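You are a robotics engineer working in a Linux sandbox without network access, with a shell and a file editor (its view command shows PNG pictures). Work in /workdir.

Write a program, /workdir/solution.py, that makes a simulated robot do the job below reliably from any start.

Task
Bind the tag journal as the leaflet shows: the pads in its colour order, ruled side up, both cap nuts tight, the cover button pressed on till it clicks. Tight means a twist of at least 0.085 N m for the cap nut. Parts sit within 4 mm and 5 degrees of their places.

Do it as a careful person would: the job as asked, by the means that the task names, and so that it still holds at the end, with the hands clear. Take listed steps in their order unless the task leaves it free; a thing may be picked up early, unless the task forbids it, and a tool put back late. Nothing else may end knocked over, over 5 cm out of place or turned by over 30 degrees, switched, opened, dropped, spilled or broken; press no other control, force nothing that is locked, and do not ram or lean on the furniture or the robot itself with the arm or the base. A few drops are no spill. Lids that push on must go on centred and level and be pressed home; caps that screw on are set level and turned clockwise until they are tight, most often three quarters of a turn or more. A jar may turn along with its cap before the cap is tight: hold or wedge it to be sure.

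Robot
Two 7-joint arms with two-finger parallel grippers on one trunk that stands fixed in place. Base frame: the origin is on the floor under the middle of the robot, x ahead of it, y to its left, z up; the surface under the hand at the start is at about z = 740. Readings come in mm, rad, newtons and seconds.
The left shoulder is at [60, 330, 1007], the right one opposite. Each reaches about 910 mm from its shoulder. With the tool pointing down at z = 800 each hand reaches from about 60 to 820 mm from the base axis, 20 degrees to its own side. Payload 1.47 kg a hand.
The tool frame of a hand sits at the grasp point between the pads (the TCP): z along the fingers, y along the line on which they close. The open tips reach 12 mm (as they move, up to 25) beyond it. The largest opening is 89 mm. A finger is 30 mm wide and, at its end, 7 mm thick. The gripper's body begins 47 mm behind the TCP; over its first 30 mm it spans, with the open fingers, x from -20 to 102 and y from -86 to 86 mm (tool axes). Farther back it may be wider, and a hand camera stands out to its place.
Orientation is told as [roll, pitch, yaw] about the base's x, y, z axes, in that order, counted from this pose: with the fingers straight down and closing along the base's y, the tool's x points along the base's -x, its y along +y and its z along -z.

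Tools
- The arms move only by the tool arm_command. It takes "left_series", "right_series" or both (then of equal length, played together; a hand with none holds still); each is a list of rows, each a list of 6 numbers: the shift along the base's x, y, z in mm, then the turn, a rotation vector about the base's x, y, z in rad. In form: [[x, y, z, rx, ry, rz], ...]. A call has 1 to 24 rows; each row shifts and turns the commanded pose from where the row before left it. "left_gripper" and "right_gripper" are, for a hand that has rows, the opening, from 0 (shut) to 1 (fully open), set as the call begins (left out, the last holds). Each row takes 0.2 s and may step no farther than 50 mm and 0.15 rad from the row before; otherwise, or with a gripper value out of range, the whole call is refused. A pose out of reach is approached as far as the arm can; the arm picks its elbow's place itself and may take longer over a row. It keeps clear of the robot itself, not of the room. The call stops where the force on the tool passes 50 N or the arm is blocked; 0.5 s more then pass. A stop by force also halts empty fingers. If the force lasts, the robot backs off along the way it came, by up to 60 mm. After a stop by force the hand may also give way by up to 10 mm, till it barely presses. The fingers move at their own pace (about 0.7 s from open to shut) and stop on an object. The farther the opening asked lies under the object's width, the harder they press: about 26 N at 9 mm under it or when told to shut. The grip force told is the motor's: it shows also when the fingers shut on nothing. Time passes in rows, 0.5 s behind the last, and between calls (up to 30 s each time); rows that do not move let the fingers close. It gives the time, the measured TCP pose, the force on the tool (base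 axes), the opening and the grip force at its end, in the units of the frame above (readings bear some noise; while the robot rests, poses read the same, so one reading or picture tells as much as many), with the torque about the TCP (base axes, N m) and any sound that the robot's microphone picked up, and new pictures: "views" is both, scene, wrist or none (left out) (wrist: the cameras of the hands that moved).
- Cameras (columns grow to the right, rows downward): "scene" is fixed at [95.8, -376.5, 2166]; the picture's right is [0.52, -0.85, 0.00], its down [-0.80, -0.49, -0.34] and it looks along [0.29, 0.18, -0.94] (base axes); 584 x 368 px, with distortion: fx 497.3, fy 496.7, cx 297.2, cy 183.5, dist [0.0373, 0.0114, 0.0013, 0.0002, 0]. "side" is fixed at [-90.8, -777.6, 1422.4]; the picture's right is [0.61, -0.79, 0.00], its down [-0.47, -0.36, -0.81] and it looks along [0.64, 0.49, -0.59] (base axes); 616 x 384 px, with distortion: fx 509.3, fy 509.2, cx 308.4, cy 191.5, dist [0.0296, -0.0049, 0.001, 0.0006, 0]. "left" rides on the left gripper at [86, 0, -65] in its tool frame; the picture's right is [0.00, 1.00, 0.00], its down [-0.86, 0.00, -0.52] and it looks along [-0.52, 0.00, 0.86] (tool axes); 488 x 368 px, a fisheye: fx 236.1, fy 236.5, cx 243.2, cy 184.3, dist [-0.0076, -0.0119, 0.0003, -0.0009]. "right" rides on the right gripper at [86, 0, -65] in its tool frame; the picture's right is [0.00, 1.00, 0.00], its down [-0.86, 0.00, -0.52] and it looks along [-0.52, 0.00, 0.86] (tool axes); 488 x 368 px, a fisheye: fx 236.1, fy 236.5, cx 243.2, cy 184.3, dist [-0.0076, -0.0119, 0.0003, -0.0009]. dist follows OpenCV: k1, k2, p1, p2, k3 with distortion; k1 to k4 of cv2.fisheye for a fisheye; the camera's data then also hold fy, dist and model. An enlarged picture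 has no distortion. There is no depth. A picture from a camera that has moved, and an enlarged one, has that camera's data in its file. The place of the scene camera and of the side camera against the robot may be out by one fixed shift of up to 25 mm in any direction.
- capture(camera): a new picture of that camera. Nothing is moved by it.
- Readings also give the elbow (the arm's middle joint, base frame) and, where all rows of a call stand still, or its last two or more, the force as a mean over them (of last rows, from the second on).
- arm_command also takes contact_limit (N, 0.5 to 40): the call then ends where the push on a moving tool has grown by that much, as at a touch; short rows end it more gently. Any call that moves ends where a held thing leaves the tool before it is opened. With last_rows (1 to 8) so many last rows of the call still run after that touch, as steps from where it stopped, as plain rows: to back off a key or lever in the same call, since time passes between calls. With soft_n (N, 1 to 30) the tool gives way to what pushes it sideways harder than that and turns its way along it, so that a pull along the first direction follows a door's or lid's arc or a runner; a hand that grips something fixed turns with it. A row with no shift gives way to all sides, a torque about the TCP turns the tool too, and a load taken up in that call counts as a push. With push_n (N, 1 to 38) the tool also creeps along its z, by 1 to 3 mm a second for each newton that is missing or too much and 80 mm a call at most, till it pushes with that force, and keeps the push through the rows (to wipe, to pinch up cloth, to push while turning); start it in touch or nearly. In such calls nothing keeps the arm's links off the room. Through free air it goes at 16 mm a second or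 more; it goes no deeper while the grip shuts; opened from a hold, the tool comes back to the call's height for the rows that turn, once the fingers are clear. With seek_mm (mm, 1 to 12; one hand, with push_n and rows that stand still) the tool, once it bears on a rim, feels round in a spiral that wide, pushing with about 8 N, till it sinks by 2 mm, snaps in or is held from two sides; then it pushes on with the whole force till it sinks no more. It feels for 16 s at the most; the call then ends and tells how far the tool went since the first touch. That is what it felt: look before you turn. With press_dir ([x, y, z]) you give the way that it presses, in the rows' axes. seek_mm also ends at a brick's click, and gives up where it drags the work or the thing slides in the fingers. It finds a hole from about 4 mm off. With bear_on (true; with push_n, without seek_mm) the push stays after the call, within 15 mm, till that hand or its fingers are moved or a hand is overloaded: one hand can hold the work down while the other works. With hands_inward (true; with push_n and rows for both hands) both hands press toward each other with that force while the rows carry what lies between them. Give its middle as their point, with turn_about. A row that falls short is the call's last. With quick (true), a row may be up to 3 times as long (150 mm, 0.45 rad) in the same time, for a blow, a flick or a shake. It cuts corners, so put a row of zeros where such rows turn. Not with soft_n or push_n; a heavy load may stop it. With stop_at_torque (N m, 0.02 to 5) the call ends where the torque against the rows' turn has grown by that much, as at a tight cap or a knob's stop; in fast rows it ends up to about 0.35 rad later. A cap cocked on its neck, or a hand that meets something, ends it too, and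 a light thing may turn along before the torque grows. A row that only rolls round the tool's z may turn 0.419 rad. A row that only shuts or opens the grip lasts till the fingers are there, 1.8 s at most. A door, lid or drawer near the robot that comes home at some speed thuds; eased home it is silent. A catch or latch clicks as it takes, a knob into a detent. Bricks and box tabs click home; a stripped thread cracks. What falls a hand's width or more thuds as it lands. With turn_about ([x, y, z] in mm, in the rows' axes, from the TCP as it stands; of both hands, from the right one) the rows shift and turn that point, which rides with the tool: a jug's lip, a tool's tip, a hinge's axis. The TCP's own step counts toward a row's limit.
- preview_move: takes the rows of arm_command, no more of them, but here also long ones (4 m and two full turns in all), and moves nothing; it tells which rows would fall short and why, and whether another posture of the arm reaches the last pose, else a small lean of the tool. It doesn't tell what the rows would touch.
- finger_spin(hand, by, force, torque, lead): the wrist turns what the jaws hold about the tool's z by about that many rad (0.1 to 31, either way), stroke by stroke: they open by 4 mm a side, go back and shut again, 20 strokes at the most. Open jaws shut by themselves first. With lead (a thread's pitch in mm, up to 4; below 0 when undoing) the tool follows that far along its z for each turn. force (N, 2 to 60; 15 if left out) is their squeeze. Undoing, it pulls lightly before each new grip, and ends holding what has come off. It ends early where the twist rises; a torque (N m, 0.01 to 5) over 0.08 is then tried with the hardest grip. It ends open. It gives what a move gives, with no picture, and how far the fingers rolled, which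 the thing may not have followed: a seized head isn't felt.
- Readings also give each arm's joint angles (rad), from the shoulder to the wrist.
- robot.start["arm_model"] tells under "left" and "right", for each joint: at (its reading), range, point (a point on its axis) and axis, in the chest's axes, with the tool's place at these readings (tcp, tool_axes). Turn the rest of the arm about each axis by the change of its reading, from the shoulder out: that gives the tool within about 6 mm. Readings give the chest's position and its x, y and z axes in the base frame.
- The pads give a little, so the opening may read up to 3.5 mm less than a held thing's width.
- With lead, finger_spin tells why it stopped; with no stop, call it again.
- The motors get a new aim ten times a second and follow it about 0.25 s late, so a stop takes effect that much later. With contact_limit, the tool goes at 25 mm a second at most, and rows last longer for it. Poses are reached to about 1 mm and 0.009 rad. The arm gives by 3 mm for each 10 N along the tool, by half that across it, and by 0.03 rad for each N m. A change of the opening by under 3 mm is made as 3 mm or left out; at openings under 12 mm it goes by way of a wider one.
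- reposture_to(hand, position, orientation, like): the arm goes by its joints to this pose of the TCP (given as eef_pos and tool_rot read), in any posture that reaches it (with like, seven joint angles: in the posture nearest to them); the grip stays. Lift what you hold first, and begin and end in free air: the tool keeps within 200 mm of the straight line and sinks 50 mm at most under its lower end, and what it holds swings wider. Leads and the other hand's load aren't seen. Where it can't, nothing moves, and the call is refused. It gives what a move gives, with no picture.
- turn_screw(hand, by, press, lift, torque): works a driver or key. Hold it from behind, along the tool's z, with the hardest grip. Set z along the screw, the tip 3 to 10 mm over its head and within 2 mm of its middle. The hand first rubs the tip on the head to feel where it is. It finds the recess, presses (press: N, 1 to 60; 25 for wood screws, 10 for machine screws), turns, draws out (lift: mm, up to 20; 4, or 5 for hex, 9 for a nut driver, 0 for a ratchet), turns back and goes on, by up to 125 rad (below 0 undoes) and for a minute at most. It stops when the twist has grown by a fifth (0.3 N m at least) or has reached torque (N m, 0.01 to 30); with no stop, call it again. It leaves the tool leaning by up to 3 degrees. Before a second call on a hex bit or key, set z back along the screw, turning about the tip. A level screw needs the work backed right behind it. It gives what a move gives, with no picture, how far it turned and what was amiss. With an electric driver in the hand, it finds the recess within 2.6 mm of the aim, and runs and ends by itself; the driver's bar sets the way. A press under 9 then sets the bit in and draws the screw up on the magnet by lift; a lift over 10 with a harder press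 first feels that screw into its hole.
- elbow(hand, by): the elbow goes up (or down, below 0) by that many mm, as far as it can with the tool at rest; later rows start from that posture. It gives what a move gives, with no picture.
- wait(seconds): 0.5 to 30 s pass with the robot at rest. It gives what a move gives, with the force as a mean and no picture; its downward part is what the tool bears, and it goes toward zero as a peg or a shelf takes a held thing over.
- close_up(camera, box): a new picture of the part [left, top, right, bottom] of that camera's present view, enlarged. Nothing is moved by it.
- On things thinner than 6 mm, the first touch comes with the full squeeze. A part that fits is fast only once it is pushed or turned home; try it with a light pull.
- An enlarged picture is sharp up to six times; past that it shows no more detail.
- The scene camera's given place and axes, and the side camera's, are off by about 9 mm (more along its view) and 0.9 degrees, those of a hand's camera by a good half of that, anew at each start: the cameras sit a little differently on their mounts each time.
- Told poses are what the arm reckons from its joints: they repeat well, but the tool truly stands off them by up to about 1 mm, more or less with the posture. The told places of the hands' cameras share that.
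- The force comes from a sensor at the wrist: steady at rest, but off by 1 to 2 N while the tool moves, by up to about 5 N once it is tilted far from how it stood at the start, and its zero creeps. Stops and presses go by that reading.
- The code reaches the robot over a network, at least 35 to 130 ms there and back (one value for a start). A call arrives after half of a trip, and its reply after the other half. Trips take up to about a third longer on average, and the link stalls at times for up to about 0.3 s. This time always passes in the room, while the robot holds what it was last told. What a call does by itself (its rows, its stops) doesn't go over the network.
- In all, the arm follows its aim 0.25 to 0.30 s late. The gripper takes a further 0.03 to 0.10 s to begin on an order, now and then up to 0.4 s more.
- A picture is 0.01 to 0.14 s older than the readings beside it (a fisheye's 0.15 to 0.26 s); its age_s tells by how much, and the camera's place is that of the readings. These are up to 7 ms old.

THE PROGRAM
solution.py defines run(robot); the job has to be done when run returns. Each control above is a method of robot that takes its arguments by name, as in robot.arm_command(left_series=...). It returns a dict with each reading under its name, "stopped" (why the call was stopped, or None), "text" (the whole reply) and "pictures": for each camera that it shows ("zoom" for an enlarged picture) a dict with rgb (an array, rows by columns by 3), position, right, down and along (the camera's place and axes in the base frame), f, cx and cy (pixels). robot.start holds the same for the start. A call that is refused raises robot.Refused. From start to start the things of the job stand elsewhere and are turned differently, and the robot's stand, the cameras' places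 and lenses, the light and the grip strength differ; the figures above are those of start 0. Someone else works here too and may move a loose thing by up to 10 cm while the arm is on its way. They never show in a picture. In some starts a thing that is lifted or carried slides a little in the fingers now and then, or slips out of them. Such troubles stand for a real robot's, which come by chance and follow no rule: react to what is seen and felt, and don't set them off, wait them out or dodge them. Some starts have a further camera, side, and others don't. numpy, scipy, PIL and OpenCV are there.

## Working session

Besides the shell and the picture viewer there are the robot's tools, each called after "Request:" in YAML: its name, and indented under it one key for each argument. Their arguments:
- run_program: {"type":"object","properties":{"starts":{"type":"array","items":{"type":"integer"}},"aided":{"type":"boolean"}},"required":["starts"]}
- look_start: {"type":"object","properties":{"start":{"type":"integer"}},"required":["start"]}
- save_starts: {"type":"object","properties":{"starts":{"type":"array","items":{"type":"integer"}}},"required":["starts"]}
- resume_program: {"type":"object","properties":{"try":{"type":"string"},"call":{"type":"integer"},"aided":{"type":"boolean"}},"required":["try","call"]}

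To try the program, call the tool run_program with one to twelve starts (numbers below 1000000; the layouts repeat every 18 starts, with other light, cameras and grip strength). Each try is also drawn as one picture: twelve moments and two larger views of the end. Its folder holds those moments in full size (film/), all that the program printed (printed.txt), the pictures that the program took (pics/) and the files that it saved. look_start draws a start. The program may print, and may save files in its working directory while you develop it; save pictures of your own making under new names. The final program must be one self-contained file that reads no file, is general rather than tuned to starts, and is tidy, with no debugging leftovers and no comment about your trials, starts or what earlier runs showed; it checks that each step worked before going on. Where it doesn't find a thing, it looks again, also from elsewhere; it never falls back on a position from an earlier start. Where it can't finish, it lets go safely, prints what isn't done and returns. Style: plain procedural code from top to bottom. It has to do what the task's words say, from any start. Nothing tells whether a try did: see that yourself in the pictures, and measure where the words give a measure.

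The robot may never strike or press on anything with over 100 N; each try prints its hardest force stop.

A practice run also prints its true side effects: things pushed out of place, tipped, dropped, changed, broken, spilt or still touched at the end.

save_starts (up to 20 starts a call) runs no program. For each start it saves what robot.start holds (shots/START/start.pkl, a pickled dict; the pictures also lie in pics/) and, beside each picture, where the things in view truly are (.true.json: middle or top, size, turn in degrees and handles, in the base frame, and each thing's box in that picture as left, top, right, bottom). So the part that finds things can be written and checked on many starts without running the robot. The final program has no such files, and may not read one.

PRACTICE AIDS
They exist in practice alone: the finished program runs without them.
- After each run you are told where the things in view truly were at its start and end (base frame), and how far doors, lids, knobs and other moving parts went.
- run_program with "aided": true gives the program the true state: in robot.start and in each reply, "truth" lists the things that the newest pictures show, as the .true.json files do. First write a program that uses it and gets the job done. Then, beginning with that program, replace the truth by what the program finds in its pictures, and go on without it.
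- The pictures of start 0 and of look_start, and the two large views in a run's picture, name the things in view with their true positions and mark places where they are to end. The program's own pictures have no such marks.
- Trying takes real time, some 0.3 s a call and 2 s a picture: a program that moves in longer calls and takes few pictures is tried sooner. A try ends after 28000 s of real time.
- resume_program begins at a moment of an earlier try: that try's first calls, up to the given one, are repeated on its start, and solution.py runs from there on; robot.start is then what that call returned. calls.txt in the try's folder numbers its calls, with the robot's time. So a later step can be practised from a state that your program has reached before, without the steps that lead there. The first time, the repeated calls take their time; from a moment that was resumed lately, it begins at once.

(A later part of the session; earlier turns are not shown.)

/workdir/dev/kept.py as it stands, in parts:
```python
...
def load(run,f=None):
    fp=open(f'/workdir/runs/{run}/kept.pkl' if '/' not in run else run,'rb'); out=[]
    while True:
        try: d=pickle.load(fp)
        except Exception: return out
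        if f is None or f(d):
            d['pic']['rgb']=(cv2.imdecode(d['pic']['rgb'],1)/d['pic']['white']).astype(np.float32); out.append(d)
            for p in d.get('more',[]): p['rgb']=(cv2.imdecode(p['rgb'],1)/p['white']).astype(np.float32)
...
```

```bash
cd /workdir && sed -n 760,1101p dev/sol.py; cat dev/log.py; cat dev/x_drop.py
```

```text
    for hand, turn, (tilt, ahead) in itertools.product(SHOULDERS, turns, shifts):
        turned = compose(pose, np.r_[0, 0, 0, turn, 0, 0])
        askew = bool(turn != 0 and sided and kind != "strip")
        corner = min(15, 2 / np.tan(tilt)) if tilt else 15 - ahead
        grasp = compose(turned, compose(np.r_[-corner, 0, above - height, 0, tilt, 0], np.r_[15, 0, tip(width), 0, 0, 0]))
        grasp[3] = bearing(hand, grasp) + wrap(grasp[3] - bearing(hand, grasp))
        plain = tilt == 0 and ahead == usual and not askew
        direct = plain and hand == "right" and (kind in HOLES or kind in RIMS)
        cells = np.round(place(grasp, finger_points(width + 12)[::4])[:, :2] - points[0, 0, :2]).astype(int).clip(0, 100)
        cost = (risk(hand, grasp, width + 12) + strain(hand, lifted(hand, grasp)) + 2 * tilt + askew
                + (not plain) + (not direct) + (hand == "left") + 0.1 * abs(grasp[3] - bearing(hand, grasp))
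                + 4 * busy[cells[:, 0], cells[:, 1]].mean() * (kind not in HOLES))
        yield cost, hand, grasp, pose if askew else turned, direct


def way_out(kind, pose, pic):
    """The shift that takes a plate to the freest place near by, with room for the fingers."""
    length, width, _ = SIZES[kind]
    points, busy = clutter([pic, *SURVEY], pose, 150, 3)
    x, y, _ = np.moveaxis(local(np.r_[pose[:4], 0, 0], points[busy]), -1, 0)
    weight = ((np.abs(x) > length / 2 + 4) | (np.abs(y) > width / 2 + 4)) * (1 + 2 * (beside_journal(points[busy]) < 25))
    options = []
    for distance, angle in itertools.product((18, 30, 45, 60), np.radians(np.arange(0, 360, 22.5))):
        dx, dy = distance * np.cos(angle), distance * np.sin(angle)
        swept = np.any([(np.abs(x - k * dx) < length / 2) & (np.abs(y - k * dy) < width / 2) for k in (0.3, 0.6, 1)], 0)
        fingers = (np.abs(x - dx) < 26) & (np.abs(y - dy) < width / 2 + 22)
        shift = axes([0, 0, 0, pose[3], 0, 0]) @ [dx, dy, 0]
        outward = max(0, pose[0] - 700) * shift[0] / 40
        options.append((weight @ (swept + 3 * fingers) + distance / 2 + outward, shift))
    return min(options, key=lambda option: option[0])[1]


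def draw_clear(robot, kind, plate, pic):
    """Slide a plate away from what keeps the fingers from its sides, with shut fingers on its middle."""
    options, shift = [], way_out(kind, plate, pic)
    for hand, tilt, turn in itertools.product(SHOULDERS, (0, 0.45, 0.75, 1), (0, -0.8, 0.8, -1.6, 1.6)):
        pose = compose(np.r_[plate[:3], bearing(hand, plate) + turn, tilt, 0], np.r_[15 * (tilt > 0), 0, tip(0), 0, 0, 0])
        cost = risk(hand, pose, 0) + risk(hand, pose + np.r_[shift, 0, 0, 0], 0)
        options.append((cost + tilt + abs(turn) / 10 + (hand == "left"), hand, pose))
    cost, hand, pose = min(options, key=lambda option: option[0])
    if cost == np.inf:
        raise Setback("it is out of reach")
    travel(robot, hand, raised(pose, 40), 0)
    go(robot, hand, raised(pose, -15), touch=4)
    rows = [[0.0] * 6] * 2 + [(np.r_[shift, 0, 0, 0] / 16).tolist()] * 16
    note(hand, robot.arm_command(**{hand + "_series": rows}, push_n=6, press_dir=[0, 0, -1]))
    log("draw", pose, shift, told(hand), NOW["stopped"])  # dev
    go(robot, hand, raised(AIM[hand], 30))


def pick_up(robot, hand, kind, pose, grasp, pic):
    width = SIZES[kind][1]
    FAILED.append(grasp)
    travel(robot, hand, raised(grasp, 50), width + 12, still=1)
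    go(robot, hand, grasp, touch=5)
    short = told(hand)[2] - grasp[2]
    if short < 2.5 or kind not in HOLES:
        go(robot, hand, raised(AIM[hand], 1.0 * (short > 1.5)), width=width - 9, still=4)
    log("pick", kind, hand, grasp, short, NOW[hand + "_width"])  # dev
    if abs(NOW[hand + "_width"] - width) > 3.5:
        go(robot, hand, width=max(width + 12, NOW[hand + "_width"] + 4), still=3)
        go(robot, hand, raised(AIM[hand], 30))
        if short > 1 and kind in HOLES and beside_journal(pose[:3]) > 0:
            draw_clear(robot, kind, pose, pic)
        raise Setback("the fingers did not close on it")
    FAILED.pop()
    HELD[hand] = kind, compose(inverse(told(hand)), pose)


def holds(hand):
    return hand in HELD and NOW[hand + "_width"] > SIZES[HELD[hand][0]][1] - 4


def let_go(robot, hand):
    go(robot, hand, raised(AIM[hand], 0.5))
    go(robot, hand, width=NOW[hand + "_width"] + 10, still=3)
    del HELD[hand]
    go(robot, hand, lifted(hand, AIM[hand]))


def put_aside(robot, hand):
    """Set the held part down on a free part of the table, tipping a toppled nut over. Gives its pose there."""
    kind, held = HELD[hand]
    tilt = np.clip(-held[4] * np.cos(held[3]), -0.3, 1.1)
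    if kind.endswith(" nut") and abs(wrap(held[3])) + abs(held[4]) < 0.15:
        tilt = 1.1
    points, busy = clutter(SURVEY, [440, -100], 240, 4)
    room = cv2.distanceTransform(np.pad(~busy, 1).astype(np.uint8), cv2.DIST_L2, 5)[1:-1, 1:-1] * 4
    lowest = 15 * np.sin(abs(tilt)) + tip(SIZES[kind][1]) * np.cos(tilt)
    wanted = min(room.max(), 100 if SIZES[kind][0] > 100 or tilt > 1 else 60)
    options = []
    for spot, gap in zip(points[::5, ::5].reshape(-1, 3), room[::5, ::5].ravel()):
        for heading in (-1.9, -1.4, -0.7, 0, 0.7, 1.4) if gap > 0.6 * wanted else ():
            pose = np.r_[spot[:2], TABLE + lowest, heading, tilt, 0]
            cost = (risk(hand, pose, 60) + strain("right", np.r_[pose[:3], wrap(heading + held[3]), 0, 0])
                    + max(0, wanted - gap) / 10 + np.linalg.norm(pose[:2] - AIM[hand][:2]) / 400
                    + (hand == "left") * max(0, -40 - spot[1]) / 20 + max(0, 340 - spot[0]) / 40
                    + 0.4 * abs(abs(heading - bearing(hand, spot)) - 1.3 * (tilt > 0.2)))
            options.append((cost, pose))
    _, pose = min(options, key=lambda option: option[0])
    FAILED.append(pose)
    travel(robot, hand, raised(pose, 30), still=1)
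    go(robot, hand, raised(pose, -2), touch=4)
    log("aside", hand, pose, told(hand)[2] - pose[2])  # dev
    FAILED.pop()
    let_go(robot, hand)
    return compose(pose, held)


def in_hand(robot):
    """Look how the part sits in the right hand, where it may have slid."""
    kind, expected = HELD["right"]
    plate, hand, line = kind in HOLES, told("right"), outline(kind)
    if plate:
        x, y, _ = place(expected, line[:, :3]).T
        line = line[(x > 25) | (np.abs(y) < 24) & (x > -15)]
    pose = compose(hand, expected)
    pic = picture(robot, "right", place(pose, [HOLES.get(kind, 0), 0, 0]), 40 if plate else 20)
    fits = []
    for x, z, tilt in ((0, 0, 0), (0, -4, 0), (0, 4, 0), (5, 0, 0), (-5, 0, 0), (0, 0, 0.1), (0, 0, -0.1)):
        fits.append(fit([pic], line, compose(pose, np.r_[x, 0, z, 0, tilt, 0]), [2, 2, 2, 0.03 * plate, 0.1, 0.02],
                        4 if plate else 2, SIZES[kind][2] * plate))
        if fits[-1][1] > 0.75:
            break
    pose, agree, _ = max(fits, key=lambda result: result[1])
    held = compose(inverse(hand), pose)
    log("in hand", kind, held, held - expected, np.array([f[1] for f in fits]))  # dev
    if agree < 0.6 or abs(held[4]) > (0.3 if plate else 0.15):
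        raise Setback("it does not sit in the fingers as it should")
    HELD["right"] = kind, held


def set_on(robot, target, point, pin_top):
    """Bring the held part over the pins and lower it, most exactly at the given point of its underside.

    Gives how far above the target it comes to bear, or minus infinity if it meets nothing.
    """
    kind, held = HELD["right"]
    hover = raised(target, pin_top + 5 - place(target, point)[2])
    above = compose(raised(hover, 10), inverse(held * BETWEEN_JAWS))
    if kind in ("pad", "cover") and beside_journal(AIM["right"][:3]) > 0:
        travel(robot, "right", above - np.r_[160 * axes(target)[:, 0], 0, 0, 0], still=0)
    travel(robot, "right", above)
    if kind != "button":
        in_hand(robot)
    held = HELD["right"][1] * BETWEEN_JAWS
    if kind in RIMS:
        held = np.r_[place(held, point) - point, 0, 0, 0]
    for _ in range(5):
        go(robot, "right", compose(hover, inverse(held)))
        reached = compose(told("right"), held)
        miss = place(reached, point) - place(target, point)
        if np.linalg.norm(miss[:2]) < 0.35 and abs(reached[3] - target[3]) < 0.012:
            break
    log("line up", miss, reached[3:] - target[3:])  # dev
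    go(robot, "right", raised(AIM["right"], -miss[2] - 5), still=0, touch=4)
    height = (place(compose(told("right"), held), point) - place(target, point))[2]
    log("lower", height, NOW["stopped"] is not None)  # dev
    return height if NOW["stopped"] else -np.inf


# The steps of the leaflet

def seat(kind):
    """The pose that the next plate has when it is threaded on the posts."""
    return compose(SCENE["journal"], np.r_[-HOLES[kind], 0, SIZES[kind][2], 0, 0, 0])


def is_seated(kind, pose):
    holes = [[HOLES[kind], y, 0] for y in (-18, 18)]
    miss = place(pose, holes) - place(seat(kind), holes)
    return np.abs(miss[:, :2]).max() < 2.5 and np.abs(miss[:, 2]).max() < 4


def thread_plate(robot, kind):
    """Lower a pad, the cover or the strip over the posts and let go."""
    for nudge in NUDGES:
        target = seat(kind) + [*nudge, 0, 0, 0, 0]
        height = set_on(robot, target, np.array([HOLES[kind], 0, -SIZES[kind][2]]), POST_TOP)
        if -5 < height < POST_TOP - SCENE["journal"][2] - 5:
            return let_go(robot, "right")
        find_posts(robot)
    raise Setback("its holes do not go over the posts")


def square_up(robot):
    """Close the jaws on the sides of the stack, so that its plates lie straight."""
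    grasp = np.r_[place(SCENE["journal"], [-62, 0, 0])[:2], BOARD_TOP + 3 + tip(56), SCENE["journal"][3], 0, 0]
    travel(robot, "right", raised(grasp, 75), 78, still=1)
    go(robot, "right", grasp, touch=5)
    go(robot, "right", width=53, still=4)
    log("square", grasp, told("right"), NOW["right_width"], NOW["right_wrist_force"])  # dev
    go(robot, "right", width=78, still=3)


def set_nut(robot, post):
    """Stand the held cap nut on its post."""
    for attempt, nudge in enumerate(NUDGES):
        target = np.r_[post[:2] + nudge, POST_TOP - 4 + 13, 0, 0, 0]
        if -5 < set_on(robot, target, np.array([0, 0, -13]), POST_TOP) < 2.2 + 0.3 * attempt:
            return
        post[:] = find_pin(robot, "post", post, 5)
    raise Setback("it does not go on its post")


def tighten_nut(robot, post):
    """Turn the nut on its post till the twist has risen, and look that it is down on the strip."""
    go(robot, "right", width=22, still=3)
    del HELD["right"]
    down, twists = np.r_[post[:2], SCENE["journal"][2] + 13, 0, 0, 0], []
    for _ in range(8):
        go(robot, "right", np.r_[post[:2], max(AIM["right"][2], down[2] + 12), AIM["right"][3], 0, 0])
        stopped = note("right", robot.finger_spin(hand="right", by=12, force=15, torque=TWIST, lead=0.8))["stopped"] or ""
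        log("spin", told("right"), NOW["text"].split("\n")[-3:])  # dev
        twists += [TWIST] * ("torque asked for" in stopped) + [float(n) for n in re.findall(r"([\d.]+) N m", stopped)]
        if TWIST in twists or len(twists) > 2 or "on nothing" in stopped:
            break
    go(robot, "right", np.r_[post[:2], down[2] + 20, AIM["right"][3], 0, 0], width=26, still=4)
    pose, agree, _ = fit([picture(robot, "right", down[:3], 20)], outline("nut"), down, [0.5, 0.5, 4, 0, 0, 0], 2)
    log("seated nut", pose - down, agree, twists)  # dev
    if max(twists, default=0) < 0.095 or agree < 0.5 or abs(pose[2] - down[2]) > 2.5:
        raise Setback("it is not down and tight")
    CAPPED.append(post)


def press_button(robot, stud):
    """Press the held button on the cover's stud till it clicks, or else holds against a light pull."""
    if set_on(robot, np.r_[stud[:2], stud[2] - 3 + 8.5, 0, 0, 0], np.array([0, 0, -8.5]), stud[2] + 1) < -5:
        stud[:] = find_pin(robot, "stud", stud, 8)
        raise Setback("it does not meet the stud")
    heard = NOW["text"]
    for push in ({"push_n": 13}, {"push_n": 20, "seek_mm": 5}, {"push_n": 30}):
        heard += note("right", robot.arm_command(right_series=[[0.0] * 6] * 8, **push))["text"]
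        log("push", push, told("right"), NOW["text"].split("\n")[-2:])  # dev
        if re.search("heard:.*(snap|click)", heard):
            return let_go(robot, "right")
    pressed = AIM["right"]
    go(robot, "right", raised(pressed, 23), still=4)
    log("pull", NOW["right_wrist_force"])  # dev
    if NOW["right_wrist_force"][2] > -2.5:
        raise Setback("it does not click")
    go(robot, "right", pressed, touch=8)
    let_go(robot, "right")


def find_target(robot, kind):
    """Measure what the next part goes on: both posts, the next bare post or the stud."""
    if kind == "button":
        return find_pin(robot, "stud", place(SCENE["journal"], [-97, 0, -1]), 8)
    if kind == "nut":
        if not CAPPED:
            square_up(robot)
        return find_pin(robot, "post", np.r_[place(SCENE["journal"], [0, -18 if CAPPED else 18, 0])[:2], POST_TOP - 2], 5)
    return find_posts(robot)


def fit_part(robot, part, pin):
    """Fetch a part, by way of the table in front if the right hand cannot take it as it is, and put it on."""
    for _ in range(6):
        joints = NOW["right_joint angles"]
        if abs(joints[0]) > 1.6 or joints[5] < 0:
            park(robot, "right")
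        kind, pose, pic = locate(robot, part)
        if kind in HOLES and is_seated(kind, pose):
            log("seated", kind, pose - seat(kind))  # dev
            SCENE["journal"][2] += SIZES[kind][2]
            return
        cost, hand, grasp, pose, direct = min(grasps(kind, pose, pic), key=lambda option: option[0])
        log("grasp", part[0], cost, hand, grasp, direct)  # dev
        if kind in HOLES and (cost == np.inf or abs(pose[5]) > 0.18 and pose[2] < TABLE + 30):
            draw_clear(robot, kind, pose, pic)
            continue
        if cost == np.inf:
            raise Setback("it is out of reach")
        pick_up(robot, hand, kind, pose, grasp, pic)
        if not direct:
            LEADS[part[0]][0] = put_aside(robot, hand)
            park(robot, hand)
        elif kind in HOLES:
            thread_plate(robot, kind)
            LEADS[part[0]][0] = seat(kind)
        elif kind == "button":
            return press_button(robot, pin)
        else:
            if np.linalg.norm(pose[:2] - pin[:2]) > 3:
                set_nut(robot, pin)
            LEADS[part[0]][0] = np.r_[pin, 0, 0, 0]
            return tighten_nut(robot, pin)
    raise Setback("it could not be brought to its place")


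def clear_hands(robot, name):
    """Put down what is held, note where a part was left or lost, and take the hands away."""
    for hand in SHOULDERS:
        try:
            if holds(hand):
                LEADS[name].insert(0, put_aside(robot, hand))
        finally:
            if hand in HELD and not holds(hand):
                LEADS[name].insert(0, AIM[hand])
                del HELD[hand]
            park(robot, hand)


def persist(robot, name, step, *arguments):
    """Try a step till it works, getting the hands clear after each setback."""
    LEADS.setdefault(name, [])
    for attempt in range(12):
        try:
            if attempt:
                clear_hands(robot, name)
            return step(robot, *arguments)
        except (Setback, robot.Refused) as setback:
            print(f"{name}: {setback}")
            log("SETBACK", name, setback)  # dev
    raise Setback(name)


def run(robot):
    for hand in SHOULDERS:
        note(hand, robot.start)
        lens = prepared(robot.start["pictures"][hand])
        LENS[hand] = dict(lens, position=local(AIM[hand], lens["position"]), axes=axes(AIM[hand]).T @ lens["axes"],
                          error=np.zeros(6))
    todo = [("pads", "pad", None), ("cover", "cover", RED), ("strip", "strip", BLACK),
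            ("first cap nut", "nut", BRASS), ("second cap nut", "nut", BRASS), ("button", "button", None)]
    try:
        persist(robot, "start", clear_hands, "start")
        todo[:1] = persist(robot, "looking round", get_ready)
        while todo:
            name, kind, _ = todo[0]
            checkpoint(todo)  # dev
            pin = persist(robot, name, find_target, kind)
            persist(robot, name, fit_part, todo[0], pin)
            del todo[0]
        print("The journal is bound.")
    except Setback:
        print("Not done:", ", ".join(name for name, _, _ in todo))
    try:
        persist(robot, "end", clear_hands, "end")
    except Setback:
        print("The hands could not be taken clear.")

LOG = open("log.txt", "w")
np.set_printoptions(suppress=True, linewidth=220, precision=2)
def log(*a):
    print(f"{NOW['time_s']:.0f}", *[round(float(x), 2) if isinstance(x, (float, np.floating)) else x for x in a], file=LOG, flush=True)
def keep(tag, pic, **kw):
    import pickle
    white = WHITE[pic["hand"]]
    png = cv2.imencode(".png", np.round(pic["rgb"] * white).astype(np.uint8))[1]
    kw["more"] = [dict(p, rgb=cv2.imencode(".png", np.round(p["rgb"] * white).astype(np.uint8))[1], white=white) for p in kw.get("more", [])]
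    pickle.dump(dict(tag=tag, t=NOW["time_s"], pic=dict(pic, rgb=png, white=white), **kw), open("kept.pkl", "ab"))
_saved = [None]
def checkpoint(todo):
    import pickle
    if _saved[0] is not SURVEY[0]:
        _saved[0] = SURVEY[0]
        pickle.dump([dict(p, rgb=p["rgb"].astype(np.float16)) for p in SURVEY], open("survey.pkl", "wb"))
    lens = {h: dict(l, rgb=np.zeros(l["rgb"].shape, np.uint8)[..., :1]) for h, l in LENS.items()}
    pickle.dump(dict(t=NOW["time_s"], todo=todo, AIM=AIM, LENS=lens, WHITE=WHITE, LEADS=LEADS, CAPPED=CAPPED, FAILED=FAILED, SCENE=SCENE,
                     NOW={k: v for k, v in NOW.items() if k != "pictures"}), open("state.pkl", "ab"))
    log("PART", todo[0][0])
def restore(robot, run, name):
    import pickle
    f = open(f"/workdir/runs/{run}/state.pkl", "rb")
    while True:
        d = pickle.load(f)
        if d["todo"][0][0] == name: break
    for k in ("AIM", "LENS", "WHITE", "LEADS", "SCENE", "NOW"): globals()[k].update(d[k])
    CAPPED[:] = d["CAPPED"]; FAILED[:] = d["FAILED"]
    SURVEY[:] = [dict(p, rgb=p["rgb"].astype(np.float32)) for p in pickle.load(open(f"/workdir/runs/{run}/survey.pkl", "rb"))]
    return d["todo"]

_set_on, DROPPED = set_on, set()
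RNG = np.random.default_rng()
def set_on(robot, target, point, pin_top):
    kind, held = HELD["right"]
    key = (kind, SCENE["journal"][2], len(CAPPED))
    if key not in DROPPED:
        DROPPED.add(key)
        side = RNG.choice([-1, 1])
        if kind in ("pad", "cover"):
            dx, dy = (RNG.uniform(-160, -50), RNG.uniform(-8, 8)) if RNG.random() < 0.6 else (RNG.uniform(-160, -100), side * RNG.uniform(30, 100))
            turn = RNG.normal(0, 0.05)
        else:
            dx, dy, turn = RNG.uniform(-90, 90), side * RNG.uniform(15, 60), RNG.normal(0, 0.2)
        part = compose(SCENE["journal"], np.r_[dx - 62, dy, 0, turn, 0, 0])
        pose = lifted("right", compose(part, inverse(held)))
        travel(robot, "right", pose)
        log("DROP", kind, np.array([dx, dy]))
        go(robot, "right", width=NOW["right_width"] + 6, still=2)
        NOW["right_width"] = 0
        raise Setback("forced drop")
    return _set_on(robot, target, point, pin_top)
```

```bash
cd /workdir && ls runs | tr '\n' ' '; echo; grep -H SETBACK runs/0{18,19,20,21,22,23,24,25,26}_*/log.txt 2>/dev/null | cut -c1-200
```

```text
002_start0 003_start0 004_start0 005_start0 006_start3 007_start3 008_start3 009_start3 010_start3 011_start12 011_start7 012_start0 012_start1 012_start10 012_start11 012_start13 012_start2 012_start3 012_start4 012_start5 012_start6 012_start8 012_start9 013_start103 013_start14 013_start15 013_start16 013_start17 013_start25 013_start30 013_start33 013_start50 013_start68 013_start77 013_start94 014_start12 015_start2 016_start2 017_start3 018_start12 018_start14 018_start3 018_start7 019_start12 019_start14 019_start3 019_start7 020_start0 020_start1 020_start2 020_start4 020_start5 020_start6 021_start2 022_start2 023_start2 024_start2 025_start5 026_start21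 026_start26 026_start27 026_start28 026_start29 026_start31 026_start34 026_start35 026_start43 026_start51 027_start31 028_start31 029_start28 029_start31 029_start34 029_start35 
runs/018_start12/log.txt:388 SETBACK cap nut the fingers met something on their way down
runs/018_start12/log.txt:409 SETBACK cap nut the fingers met something on their way down
runs/018_start12/log.txt:439 SETBACK cap nut a pose is out of reach
runs/018_start12/log.txt:440 SETBACK cap nut a pose is out of reach
runs/018_start12/log.txt:441 SETBACK cap nut a pose is out of reach
runs/018_start14/log.txt:175 SETBACK pad 2 stopped in row 5 (right hand): the held thing left the tool; the commanded pose is now the measured one
runs/018_start14/log.txt:219 SETBACK pad 3 stopped in row 12 (right hand): the held thing left the tool; the commanded pose is now the measured one
runs/018_start14/log.txt:274 SETBACK pad 4 stopped in row 10 (left hand): the held thing left the tool; the commanded pose is now the measured one
runs/018_start14/log.txt:299 SETBACK pad 4 stopped in row 8 (right hand): the held thing left the tool; the commanded pose is now the measured one
runs/018_start14/log.txt:321 SETBACK pad 4 the fingers did not close on the part
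runs/018_start14/log.txt:525 SETBACK strip stopped in row 8 (right hand): the held thing left the tool; the commanded pose is now the measured one
runs/018_start14/log.txt:591 SETBACK strip the strip is not found
runs/018_start14/log.txt:635 SETBACK strip the strip is not found
runs/018_start14/log.txt:683 SETBACK strip the strip is not found
runs/018_start14/log.txt:732 SETBACK strip the strip is not found
runs/018_start3/log.txt:556 SETBACK cap nut the cap nut is not down and tight
runs/018_start3/log.txt:610 SETBACK cap nut the cap nut is not down and tight
runs/018_start3/log.txt:718 SETBACK cap nut the cap nut is not found
runs/018_start3/log.txt:788 SETBACK cap nut the fingers met something on their way down
runs/018_start3/log.txt:801 SETBACK cap nut stopped in row 10 (right hand): the force on the tool passed its limit at 50 N (the readings are from after the stop); the commanded pose is now the measure
runs/018_start7/log.txt:369 SETBACK cap nut the fingers did not close on the part
runs/018_start7/log.txt:398 SETBACK cap nut a pose is out of reach
runs/018_start7/log.txt:399 SETBACK cap nut a pose is out of reach
runs/018_start7/log.txt:401 SETBACK cap nut a pose is out of reach
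runs/018_start7/log.txt:402 SETBACK cap nut a pose is out of reach
runs/019_start12/log.txt:453 SETBACK cover its holes do not go over the posts
runs/019_start12/log.txt:1052 SETBACK button it does not sit in the fingers as it should
runs/019_start12/log.txt:1100 SETBACK button stopped in row 4 (right hand): the held thing left the tool
runs/019_start12/log.txt:1126 SETBACK button the fingers did not close on it
runs/019_start12/log.txt:1146 SETBACK button stopped in row 5 (right hand): the held thing left the tool
runs/019_start12/log.txt:1165 SETBACK button stopped in row 18 (right hand): the force on the tool passed its limit at 50 N (the readings are from after the stop)
runs/019_start12/log.txt:1188 SETBACK button the fingers did not close on it
runs/019_start12/log.txt:1207 SETBACK button stopped in row 3 (right hand): the force on the tool passed its limit at 78 N (the readings are from after the stop)
runs/019_start12/log.txt:1299 SETBACK button stopped in row 3 (right hand): the force on the tool passed its limit at 53 N (the readings are from after the stop)
runs/019_start12/log.txt:1320 SETBACK button the fingers did not close on it
runs/019_start14/log.txt:264 SETBACK pad 3 the fingers did not close on it
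runs/019_start14/log.txt:600 SETBACK cover it could not be brought to its place
runs/019_start14/log.txt:660 SETBACK cover its holes do not go over the posts
runs/019_start14/log.txt:724 SETBACK cover stopped in row 5 (right hand): the held thing left the tool
runs/019_start3/log.txt:236 SETBACK pad 3 the fingers did not close on it
runs/019_start3/log.txt:253 SETBACK pad 3 the fingers did not close on it
runs/019_start3/log.txt:494 SETBACK cover its holes do not go over the posts
runs/019_start3/log.txt:593 SETBACK cover its holes do not go over the posts
runs/019_start3/log.txt:695 SETBACK cover its holes do not go over the posts
runs/019_start3/log.txt:798 SETBACK cover its holes do not go over the posts
runs/019_start3/log.txt:831 SETBACK cover stopped in row 3 (left hand): the held thing left the tool
runs/019_start3/log.txt:981 SETBACK cover its holes do not go over the posts
runs/019_start3/log.txt:1167 SETBACK cover its holes do not go over the posts
runs/019_start3/log.txt:1353 SETBACK cover its holes do not go over the posts
runs/019_start3/log.txt:1898 SETBACK button stopped in row 3 (right hand): the held thing left the tool
runs/019_start3/log.txt:1928 SETBACK button it does not sit in the fingers as it should
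runs/019_start3/log.txt:1976 SETBACK button the stud is not seen
runs/019_start3/log.txt:1981 SETBACK button stopped in row 8 (right hand): the force on the tool passed its limit at 51 N (the readings are from after the stop)
runs/019_start3/log.txt:2070 SETBACK button it is not found
runs/019_start3/log.txt:2095 SETBACK button the fingers did not close on it
runs/019_start3/log.txt:2108 SETBACK button stopped in row 14 (right hand): the force on the tool passed its limit at 50 N (the readings are from after the stop)
runs/019_start3/log.txt:2128 SETBACK button the fingers did not close on it
runs/019_start3/log.txt:2212 SETBACK button stopped in row 16 (right hand): the force on the tool passed its limit at 53 N (the readings are from after the stop)
runs/019_start7/log.txt:217 SETBACK pad 3 the fingers did not close on it
runs/019_start7/log.txt:233 SETBACK pad 3 the fingers did not close on it
runs/019_start7/log.txt:322 SETBACK pad 5 the fingers did not close on it
runs/019_start7/log.txt:510 SETBACK cover its holes do not go over the posts
runs/019_start7/log.txt:628 SETBACK cover the fingers did not close on it
runs/019_start7/log.txt:690 SETBACK cover its holes do not go over the posts
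runs/019_start7/log.txt:1003 SETBACK first cap nut it is not down and tight
runs/020_start0/log.txt:374 SETBACK pad 6 its holes do not go over the posts
runs/020_start0/log.txt:383 SETBACK pad 6 stopped in row 8 (right hand): the held thing left the tool
runs/020_start0/log.txt:464 SETBACK pad 6 stopped in row 5 (right hand): the held thing left the tool
runs/020_start0/log.txt:607 SETBACK cover stopped in row 9 (right hand): the held thing left the tool
runs/020_start1/log.txt:228 SETBACK pad 4 stopped in row 5 (left hand): the held thing left the tool
runs/020_start2/log.txt:163 SETBACK pad 2 stopped in row 4 (right hand): the held thing left the tool
runs/020_start2/log.txt:182 SETBACK pad 2 the fingers did not close on it
runs/020_start2/log.txt:196 SETBACK pad 2 the fingers did not close on it
runs/020_start2/log.txt:211 SETBACK pad 2 the fingers did not close on it
runs/020_start2/log.txt:225 SETBACK pad 2 the fingers did not close on it
runs/020_start2/log.txt:240 SETBACK pad 2 the fingers did not close on it
runs/020_start2/log.txt:255 SETBACK pad 2 the fingers did not close on it
runs/020_start2/log.txt:269 SETBACK pad 2 the fingers did not close on it
runs/020_start2/log.txt:284 SETBACK pad 2 the fingers did not close on it
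runs/020_start4/log.txt:464 SETBACK first cap nut the fingers did not close on it
runs/020_start5/log.txt:373 SETBACK cover stopped in row 10 (right hand): the held thing left the tool
runs/020_start5/log.txt:504 SETBACK first cap nut the fingers did not close on it
runs/020_start5/log.txt:522 SETBACK first cap nut it is out of reach
runs/020_start5/log.txt:538 SETBACK first cap nut it is out of reach
runs/020_start5/log.txt:554 SETBACK first cap nut it is out of reach
runs/020_start5/log.txt:569 SETBACK first cap nut it is out of reach
runs/020_start5/log.txt:585 SETBACK first cap nut it is out of reach
runs/020_start5/log.txt:601 SETBACK first cap nut it is out of reach
runs/020_start5/log.txt:617 SETBACK first cap nut it is out of reach
runs/020_start5/log.txt:632 SETBACK first cap nut it is out of reach
runs/020_start6/log.txt:759 SETBACK second cap nut the fingers did not close on it
runs/020_start6/log.txt:788 SETBACK second cap nut stopped in row 5 (right hand): the held thing left the tool
runs/021_start2/log.txt:163 SETBACK pad 2 stopped in row 4 (right hand): the held thing left the tool
runs/021_start2/log.txt:180 SETBACK pad 2 the fingers did not close on it
runs/021_start2/log.txt:195 SETBACK pad 2 the fingers did not close on it
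runs/021_start2/log.txt:211 SETBACK pad 2 the fingers did not close on it
runs/021_start2/log.txt:225 SETBACK pad 2 the fingers did not close on it
runs/021_start2/log.txt:246 SETBACK pad 2 something lies too close beside it
runs/021_start2/log.txt:264 SETBACK pad 2 stopped in row 6 (right hand): the held thing left the tool
runs/024_start2/log.txt:177 SETBACK pad 2 something lies too close beside it
runs/024_start2/log.txt:195 SETBACK pad 2 stopped in row 14 (right hand): the held thing left the tool
runs/025_start5/log.txt:536 SETBACK first cap nut stopped in row 8 (right hand): the held thing left the tool
runs/025_start5/log.txt:1147 SETBACK button it could not be brought to its place
runs/025_start5/log.txt:1285 SETBACK button it could not be brought to its place
runs/025_start5/log.txt:1421 SETBACK button it could not be brought to its place
runs/025_start5/log.txt:1560 SETBACK button it could not be brought to its place
runs/025_start5/log.txt:1700 SETBACK button it could not be brought to its place
runs/025_start5/log.txt:1840 SETBACK button it could not be brought to its place
runs/025_start5/log.txt:1982 SETBACK button it could not be brought to its place
runs/025_start5/log.txt:2118 SETBACK button it could not be brought to its place
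runs/025_start5/log.txt:2255 SETBACK button it could not be brought to its place
runs/026_start21/log.txt:139 SETBACK pad 1 stopped in row 5 (right hand): the held thing left the tool
runs/026_start21/log.txt:253 SETBACK pad 4 stopped in row 7 (right hand): the held thing left the tool
runs/026_start21/log.txt:280 SETBACK pad 4 something lies too close beside it
runs/026_start21/log.txt:938 SETBACK button it does not click
runs/026_start26/log.txt:539 SETBACK strip the fingers did not close on it
runs/026_start27/log.txt:305 SETBACK pad 6 stopped in row 2 (right hand): the held thing left the tool
runs/026_start29/log.txt:464 SETBACK strip stopped in row 10 (right hand): the held thing left the tool
runs/026_start31/log.txt:295 SETBACK pad 5 stopped in row 6 (right hand): the held thing left the tool
runs/026_start31/log.txt:405 SETBACK cover stopped in row 4 (right hand): the held thing left the tool
runs/026_start31/log.txt:425 SETBACK cover stopped in row 12 (right hand): the held thing left the tool
runs/026_start31/log.txt:435 SETBACK cover it is out of reach
runs/026_start31/log.txt:443 SETBACK cover it is out of reach
runs/026_start31/log.txt:451 SETBACK cover it is out of reach
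runs/026_start31/log.txt:460 SETBACK cover it is out of reach
runs/026_start31/log.txt:469 SETBACK cover it is out of reach
runs/026_start31/log.txt:478 SETBACK cover it is out of reach
runs/026_start31/log.txt:486 SETBACK cover it is out of reach
runs/026_start43/log.txt:857 SETBACK button the fingers did not close on it
runs/026_start51/log.txt:460 SETBACK strip it is not found
runs/026_start51/log.txt:525 SETBACK strip stopped in row 4 (left hand): the held thing left the tool
```

```bash
cd /workdir && cat dev/sum.sh dev/part.sh dev/at.sh dev/mk.sh dev/kept.py; ls dev tmp | head -120
```

```text
#!/bin/bash
# usage: dev/sum.sh RUN  -> log without go/park lines
grep -v "  go\|  park" /workdir/runs/$1/log.txt | sed -E "s/'chest (axes|position).*\]\]', //; s/ +/ /g; s/array//g" | cut -c1-${2:-170}
#!/bin/bash
# usage: dev/part.sh RUN "part" [lines] -> short log of that part from its DROP on
/workdir/dev/sum.sh $1 135 | awk -v p="PART $2" '/PART/{on=index($0,p)>0} on' | sed -n '/DROP/,$p' | grep -v "facing\|pin post\|journal\|blob\|line up" | sed 's/\. /  /g; s/ -0\b/ 0/g; s/  */ /g' | head -${3:-12}
#!/bin/bash
# usage: dev/at.sh RUN "part name" -> call number at that checkpoint
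t=$(grep "PART $2" /workdir/runs/$1/log.txt | head -1 | cut -d' ' -f1)
awk -v t=$t '$2>t-1.2 && $2<t+1.2' /workdir/runs/$1/calls.txt
#!/bin/bash
# usage: dev/mk.sh RUN "part name" [count]  -> solution.py that resumes at that part
cd /workdir; cat dev/x_resume.py > tmp/x.py
printf 'def run(robot):\n    run_from(robot, "%s", "%s", %s)\n' "$1" "$2" "${3:-99}" >> tmp/x.py
dev/build.sh dev tmp/x.py
import pickle,glob,cv2,numpy as np,sys,re
sys.path.insert(0,'/workdir/dev')
import sol
from sol import *
from show import sheet
sol.log=lambda *a:None; sol.keep=lambda *a,**k:None
np.set_printoptions(suppress=True, linewidth=220, precision=2)
def load(run,f=None):
    fp=open(f'/workdir/runs/{run}/kept.pkl' if '/' not in run else run,'rb'); out=[]
    while True:
        try: d=pickle.load(fp)
        except Exception: return out
        if f is None or f(d):
            d['pic']['rgb']=(cv2.imdecode(d['pic']['rgb'],1)/d['pic']['white']).astype(np.float32); out.append(d)
            for p in d.get('more',[]): p['rgb']=(cv2.imdecode(p['rgb'],1)/p['white']).astype(np.float32)
def draw(p,line=None,pose=None,ag=None):
    im=np.clip(p['rgb']*110/max(np.median(p['rgb']),35),0,255).astype(np.uint8).copy()
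    if line is not None:
        for k,(u,v) in enumerate(project(p,place(pose,line[:,:3]))):
            if abs(u)+abs(v)<5000: cv2.circle(im,(int(round(u*8)),int(round(v*8))),8,(0,255,0) if ag is None or ag[k] else (255,0,0),-1,cv2.LINE_AA,3)
    return im
def show(D,cols=5,size=380,out='/workdir/tmp/m.png'):
    sheet([draw(d['pic'],d.get('line'),d.get('end'),d.get('agree')) for d in D],cols,size,out,[f"{d['tag']} {d['t']:.0f} "+(f"{d['agree'].mean():.2f}" if 'agree' in d else '') for d in D],norm=False)
if __name__=='__main__':
    a,b=float(sys.argv[2]),float(sys.argv[3]); show(load(sys.argv[1],lambda d:a<=d['t']<=b and (len(sys.argv)<5 or eval(sys.argv[4]))))
dev:
a1.py
a2.py
at.sh
base.py
build.sh
data.py
e1.py
e10.py
e2.py
e3.py
e4.py
e5.py
e6.py
e7.py
e8.py
e9.py
kept.py
log.py
mk.sh
mont.py
part.sh
show.py
sol.py
sol_v1.py
sol_v2.py
sum.sh
t1.py
t10.py
t11.py
t12.py
t13.py
t14.py
t15.py
t16.py
t2.py
t3.py
t4.py
t5.py
t6.py
t7.py
t8.py
t9.py
util.py
vis.py
x_drop.py
x_resume.py

tmp:
CAL.pkl
R.pkl
cal0.npy
drops.py
m.png
m2.png
scenes0.png
scenes1.png
scenes2.png
t1.py
t2.py
t3.py
t4.py
t5.py
t6.py
two.py
x.py
```

```bash
cd /workdir && for r in runs/020_* runs/025_* runs/026_*; do grep -B3 "SETBACK.*left the tool" $r/log.txt | grep -v SETBACK | sed -E 's/ +/ /g' | cut -c1-110 | sed "s|^|${r#runs/} |"; done | head -90
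```

```text
020_start0 379 go right [ 362.6 -158.8 768.6 0.71 -0. 0.01] [-0.01 0.04 0.52 2.69 -0.03 0.42 -0.17] 50.0 [-2.4, -1.3, 6.6
020_start0 381 go right [ 362.6 -158.4 933.8 0.7 -0. 0.01] [ 0.04 -0.41 0.44 2.5 0.2 1.03 -0.36] 46.8 [0.4, 0.5, -0.2] No
020_start0 383 park right [ 378.5 -541.9 1019.8 -0. 0. 0.01] [-0.55 -0.32 -0.04 2.21 -0.01 1.25 -0.58] None
020_start0 --
020_start0 463 go right [563.8 -31.9 767.5 0.7 -0.06 -0.07] [ 0.24 0.72 0.38 1.66 -0.41 0.9 0.11] 56.0 [0.0, 0.5, 0.2] No
020_start0 463 pick pad right [563.99 -32.04 767.71 0.7 -0.06 -0.06] -0.41 56.0
020_start0 464 go right [565.3 -65.9 849.9 0.48 -0.05 -0.05] [ 0.17 0.52 0.39 1.71 -0.28 1.01 0.19] 46.8 [-0.1, 0.6, -0.1
020_start0 --
020_start0 605 go right [ 467.4 -479.7 775.1 -0.03 0. 0. ] [-0.34 0.24 -0.01 2.38 0.01 0.52 -0.33] 58.0 [0.1, 0.2, -0.3] 
020_start0 605 pick cover right [ 467.71 -479.55 775.06 -0.03 0. -0. ] 0.14 58.0
020_start0 607 go right [ 532.4 -271.2 823.1 -0.01 0. -0. ] [-0.09 0.24 0.21 2.2 -0.08 0.71 0.19] 48.0 [-0.1, 0.3, -0.1] 
020_start1 226 go left [463.2 278.8 775.8 0.27 -0. -0.01] [-0.45 0.2 0.56 2.48 -0.21 0.5 0.55] 56.0 [0.4, 0.2, 0.3] None 
020_start1 226 pick pad left [463.16 279.21 775.83 0.27 0. -0. ] -0.13 56.0
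020_start1 228 go left [424.3 180.5 800.3 -0.1 -0. 0. ] [-0.34 0.08 0.72 2.52 -0.11 0.56 0.37] 46.8 [0.3, -0.4, -0.5] sto
020_start2 161 go right [ 521. -516.1 774.1 0.27 -0.01 0.01] [-0.66 0.42 0.27 2.12 -0.17 0.64 -0.53] 56.0 [0.0, 0.1, -0.2
020_start2 161 pick pad right [ 521.04 -516.16 774.95 0.27 -0.01 0.02] -0.85 56.0
020_start2 163 go right [ 552.7 -448.8 800.5 0.19 -0. 0.01] [-0.53 0.38 0.3 2.08 -0.16 0.71 -0.32] 46.8 [-0.2, -0.3, -0.7
020_start5 370 go right [ 597. -583.6 774.9 -0.22 0.01 0.01] [-0.64 0.67 0.24 1.7 -0.19 0.79 -0.1 ] 58.1 [0.7, 0.3, 0.6] 
020_start5 370 pick cover right [ 597.37 -583.15 775.52 -0.22 0. 0. ] -0.72 58.1
020_start5 373 go right [ 612.5 -354.7 832.9 -0.07 0. -0. ] [-0.38 0.46 0.37 1.87 -0.22 0.85 0.17] 48.6 [0.5, -0.6, 0.1] 
020_start6 787 go right [ 656.9 -297.1 769.6 -1.05 0. -0. ] [ 0.16 0.68 -0.12 1.67 0.1 0.8 1.04] 13.7 [-0.1, 0.3, 0.0] No
020_start6 787 pick nut right [ 657.89 -296.79 769.27 -1.05 -0. 0. ] 0.23 13.7
020_start6 788 go right [ 664.8 -264.5 855.2 -0.61 -0. 0. ] [ 0.14 0.57 -0.04 1.58 0.03 0.99 0.7 ] 5.2 [0.1, 0.1, -0.4] s
025_start5 534 go right [849.1 -3.9 771.9 0. 1.05 -0. ] [ 0.67 1.44 -0.67 0.82 -0.61 0.11 1.45] 13.7 [0.7, -0.1, -0.3] No
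025_start5 534 pick nut right [849.39 -4.17 772.14 0. 1.05 0. ] -0.24 13.7
025_start5 536 go right [683.7 -73.6 807. 0.42 1.05 0.01] [ 1.19 1.52 -1.35 1.9 -0.45 -1.07 1.59] 5.7 [0.7, 1.1, 0.2] sto
026_start21 137 go right [462.7 99.9 775.1 0.29 -0. 0.01] [ 0.36 0.72 0.54 1.7 -0.46 0.85 0.81] 56.0 [-0.5, -0.1, -0.1] No
026_start21 137 pick pad right [462.35 99.35 775.16 0.3 -0. 0. ] 0.04 56.0
026_start21 139 go right [491.2 18. 800.6 0.22 -0. 0.01] [ 0.16 0.57 0.57 1.87 -0.41 0.82 0.73] 46.8 [-0.3, 0.7, 0.0] stop
026_start21 --
026_start21 251 go right [434.5 183.2 775.2 0.3 -0. 0.01] [ 0.41 0.95 0.75 1.43 -0.69 1.03 1.01] 56.0 [0.3, -0.1, 0.1] Non
026_start21 251 pick pad right [434.8 182.99 774.91 0.3 -0. 0.01] 0.29 56.0
026_start21 253 go right [485.3 37.4 804.7 0.19 -0. 0.01] [ 0.01 0.69 0.82 1.81 -0.62 0.91 0.92] 46.8 [-0.3, -0.1, 0.3] st
026_start27 304 go right [ 571.5 -202.8 815.5 -0.01 -0.01 0.01] [-0.19 0.44 0.46 1.98 -0.26 0.79 0.43] 43.9 [-2.8, -4.0, 8
026_start27 304 lower 3.28 True
026_start27 305 go right [ 571.5 -200.7 814.7 -0. -0.01 0. ] [-0.18 0.44 0.46 1.98 -0.27 0.78 0.43] 47.6 [0.0, -0.6, 1.1] 
026_start29 461 go right [374. 78.9 763.1 0.7 0.05 -0.02] [ 0.22 0.59 0.72 2.07 -0.68 0.67 0.7 ] 58.1 [-1.6, 1.3, 4.0] Non
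026_start29 461 pick strip right [374.94 77.04 760.42 0.69 0.05 -0.02] 0.88 58.1
026_start29 464 go right [525.4 -87.5 817.4 0.28 0.02 -0.01] [-0.16 0.47 0.69 2.01 -0.44 0.79 0.51] 48.8 [0.2, 0.3, 0.1] s
026_start31 293 go right [ 669.4 -550.6 776. 0.29 0. -0.01] [-0.56 0.85 0.29 1.39 -0.28 0.94 -0.49] 55.9 [-0.1, -0.5, 0.5]
026_start31 293 pick pad right [ 668.95 -550.59 775.62 0.29 -0. -0.01] 0.18 55.9
026_start31 295 go right [ 668.8 -430. 800.9 0.21 -0. -0. ] [-0.4 0.7 0.3 1.56 -0.25 0.91 -0.22] 46.7 [-0.4, -0.4, -0.1] s
026_start31 --
026_start31 403 go right [ 643.7 -467.4 775.4 0.29 -0. -0.01] [-0.17 0.67 -0.07 1.67 0.04 0.8 -0.55] 58.1 [0.0, -0.1, 0.2]
026_start31 403 pick cover right [ 643.05 -466.87 774.79 0.29 -0. -0. ] 0.41 58.1
026_start31 405 go right [ 649.2 -394.8 800.6 0.23 0. 0. ] [-0.07 0.6 -0.05 1.7 0.04 0.84 -0.37] 48.6 [0.1, -0.2, 0.1] sto
026_start31 --
026_start31 422 go right [ 644.2 -446.6 774.7 0.28 -0. -0. ] [-0.25 0.66 0.06 1.69 -0.06 0.8 -0.44] 58.1 [0.0, -0.3, 0.0] 
026_start31 422 pick cover right [ 644.31 -446.54 774.73 0.28 -0. -0. ] -0.13 58.1
026_start31 425 go right [ 668.5 -169.8 852.4 0.02 -0. -0. ] [ 0.19 0.65 0.08 1.45 -0.06 1.04 0.27] 48.6 [-0.3, -0.2, 0.1]
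026_start51 520 go left [659.4 128. 827.8 -0.13 -0.03 0. ] [ 0.1 0.74 0.31 1.41 -0.23 1.06 0.32] 69.9 [0.2, 0.1, 0.0] None
026_start51 523 go left [659.2 127.7 777.8 -0.14 -0.03 0. ] [ 0.11 0.82 0.29 1.43 -0.25 0.96 0.33] 69.9 [0.2, -0.1, 0.0] N
026_start51 525 go left [660.7 128.3 782.2 -0.13 -0.03 0. ] [ 0.11 0.81 0.29 1.43 -0.25 0.96 0.33] 49.1 [-0.2, -0.2, 1.7] 
```

```bash
cd /workdir && ls shots | head -30; python3 - <<'E'
import json,glob
f=sorted(glob.glob('shots/*/pics/*scene*.true.json'))[0]
d=json.load(open(f))
for t in (d if isinstance(d,list) else d.get('things',d)): print(t)
E
```

```text
0
1
10
11
12
13
14
15
16
17
2
3
4
5
6
7
8
9
{'name': 'paper pad', 'centre': [437.0, 167.0, 757.0], 'size': [56.0, 147.0, 6.0], 'yaw': -89.0, 'tilt': 0, 'foot_top_z': [754.0, 760.0], 'box': [187, 142, 230, 190]}
{'name': 'paper pad', 'centre': [467.0, -392.0, 757.0], 'size': [56.0, 147.0, 6.0], 'yaw': -92.0, 'tilt': 0, 'foot_top_z': [754.0, 760.0], 'box': [354, 229, 398, 283]}
{'name': 'paper pad', 'centre': [449.0, -9.0, 757.0], 'size': [56.0, 147.0, 6.0], 'yaw': -86.0, 'tilt': 0, 'foot_top_z': [754.0, 760.0], 'box': [238, 176, 270, 218]}
{'name': 'paper pad', 'centre': [434.0, 255.0, 757.0], 'size': [56.0, 147.0, 6.0], 'yaw': -89.0, 'tilt': 0, 'foot_top_z': [754.0, 760.0], 'box': [162, 132, 205, 176]}
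{'name': 'paper pad', 'centre': [460.0, -567.0, 757.0], 'size': [56.0, 147.0, 6.0], 'yaw': -92.0, 'tilt': 0, 'foot_top_z': [754.0, 760.0], 'box': [409, 264, 454, 321]}
{'name': 'paper pad', 'centre': [472.0, -304.0, 757.0], 'size': [56.0, 147.0, 6.0], 'yaw': -91.0, 'tilt': 0, 'foot_top_z': [754.0, 760.0], 'box': [328, 212, 372, 265]}
{'name': 'paper pad', 'centre': [441.0, 79.0, 757.0], 'size': [56.0, 147.0, 6.0], 'yaw': -89.0, 'tilt': 0, 'foot_top_z': [754.0, 760.0], 'box': [211, 155, 254, 204]}
{'name': 'cover board', 'centre': [463.0, -480.0, 758.0], 'size': [58.0, 150.0, 8.0], 'yaw': -92.0, 'tilt': 0, 'foot_top_z': [754.0, 762.0], 'box': [380, 246, 426, 303]}
{'name': 'binding strip', 'centre': [753.0, 178.0, 756.0], 'size': [58.0, 24.0, 5.0], 'yaw': -126.0, 'tilt': 0, 'foot_top_z': [754.0, 759.0], 'box': [257, 78, 270, 96]}
{'name': 'cap nut', 'centre': [676.0, -216.0, 747.0], 'size': [14.0, 14.0, 14.0], 'yaw': -22.0, 'tilt': 0, 'foot_top_z': [740.0, 754.0], 'box': [356, 165, 361, 171]}
{'name': 'cap nut', 'centre': [710.0, -657.0, 747.0], 'size': [14.0, 14.0, 14.0], 'yaw': 145.0, 'tilt': 0, 'foot_top_z': [740.0, 754.0], 'box': [496, 232, 502, 238]}
{'name': 'cover button', 'centre': [747.0, -202.0, 746.0], 'size': [22.0, 22.0, 12.0], 'yaw': -111.0, 'tilt': 0, 'foot_top_z': [740.0, 752.0], 'box': [362, 144, 369, 151]}
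{'name': 'paper rest', 'centre': [438.0, 123.0, 747.0], 'size': [340.0, 102.0, 14.0], 'yaw': -88.0, 'tilt': 0, 'foot_top_z': [740.0, 754.0], 'box': [165, 135, 263, 215]}
{'name': 'back board', 'centre': [565.0, -150.0, 783.0], 'size': [58.0, 150.0, 63.0], 'yaw': -90.0, 'tilt': 0, 'foot_top_z': [752.0, 815.0], 'box': [299, 163, 342, 209]}
{'name': 'fittings board', 'centre': [732.0, 149.0, 747.0], 'size': [150.0, 44.0, 14.0], 'yaw': -126.0, 'tilt': 0, 'foot_top_z': [740.0, 754.0], 'box': [253, 76, 281, 120]}
{'name': 'paper rest', 'centre': [462.0, -435.0, 747.0], 'size': [340.0, 102.0, 14.0], 'yaw': -92.0, 'tilt': 0, 'foot_top_z': [740.0, 754.0], 'box': [328, 218, 452, 317]}
```

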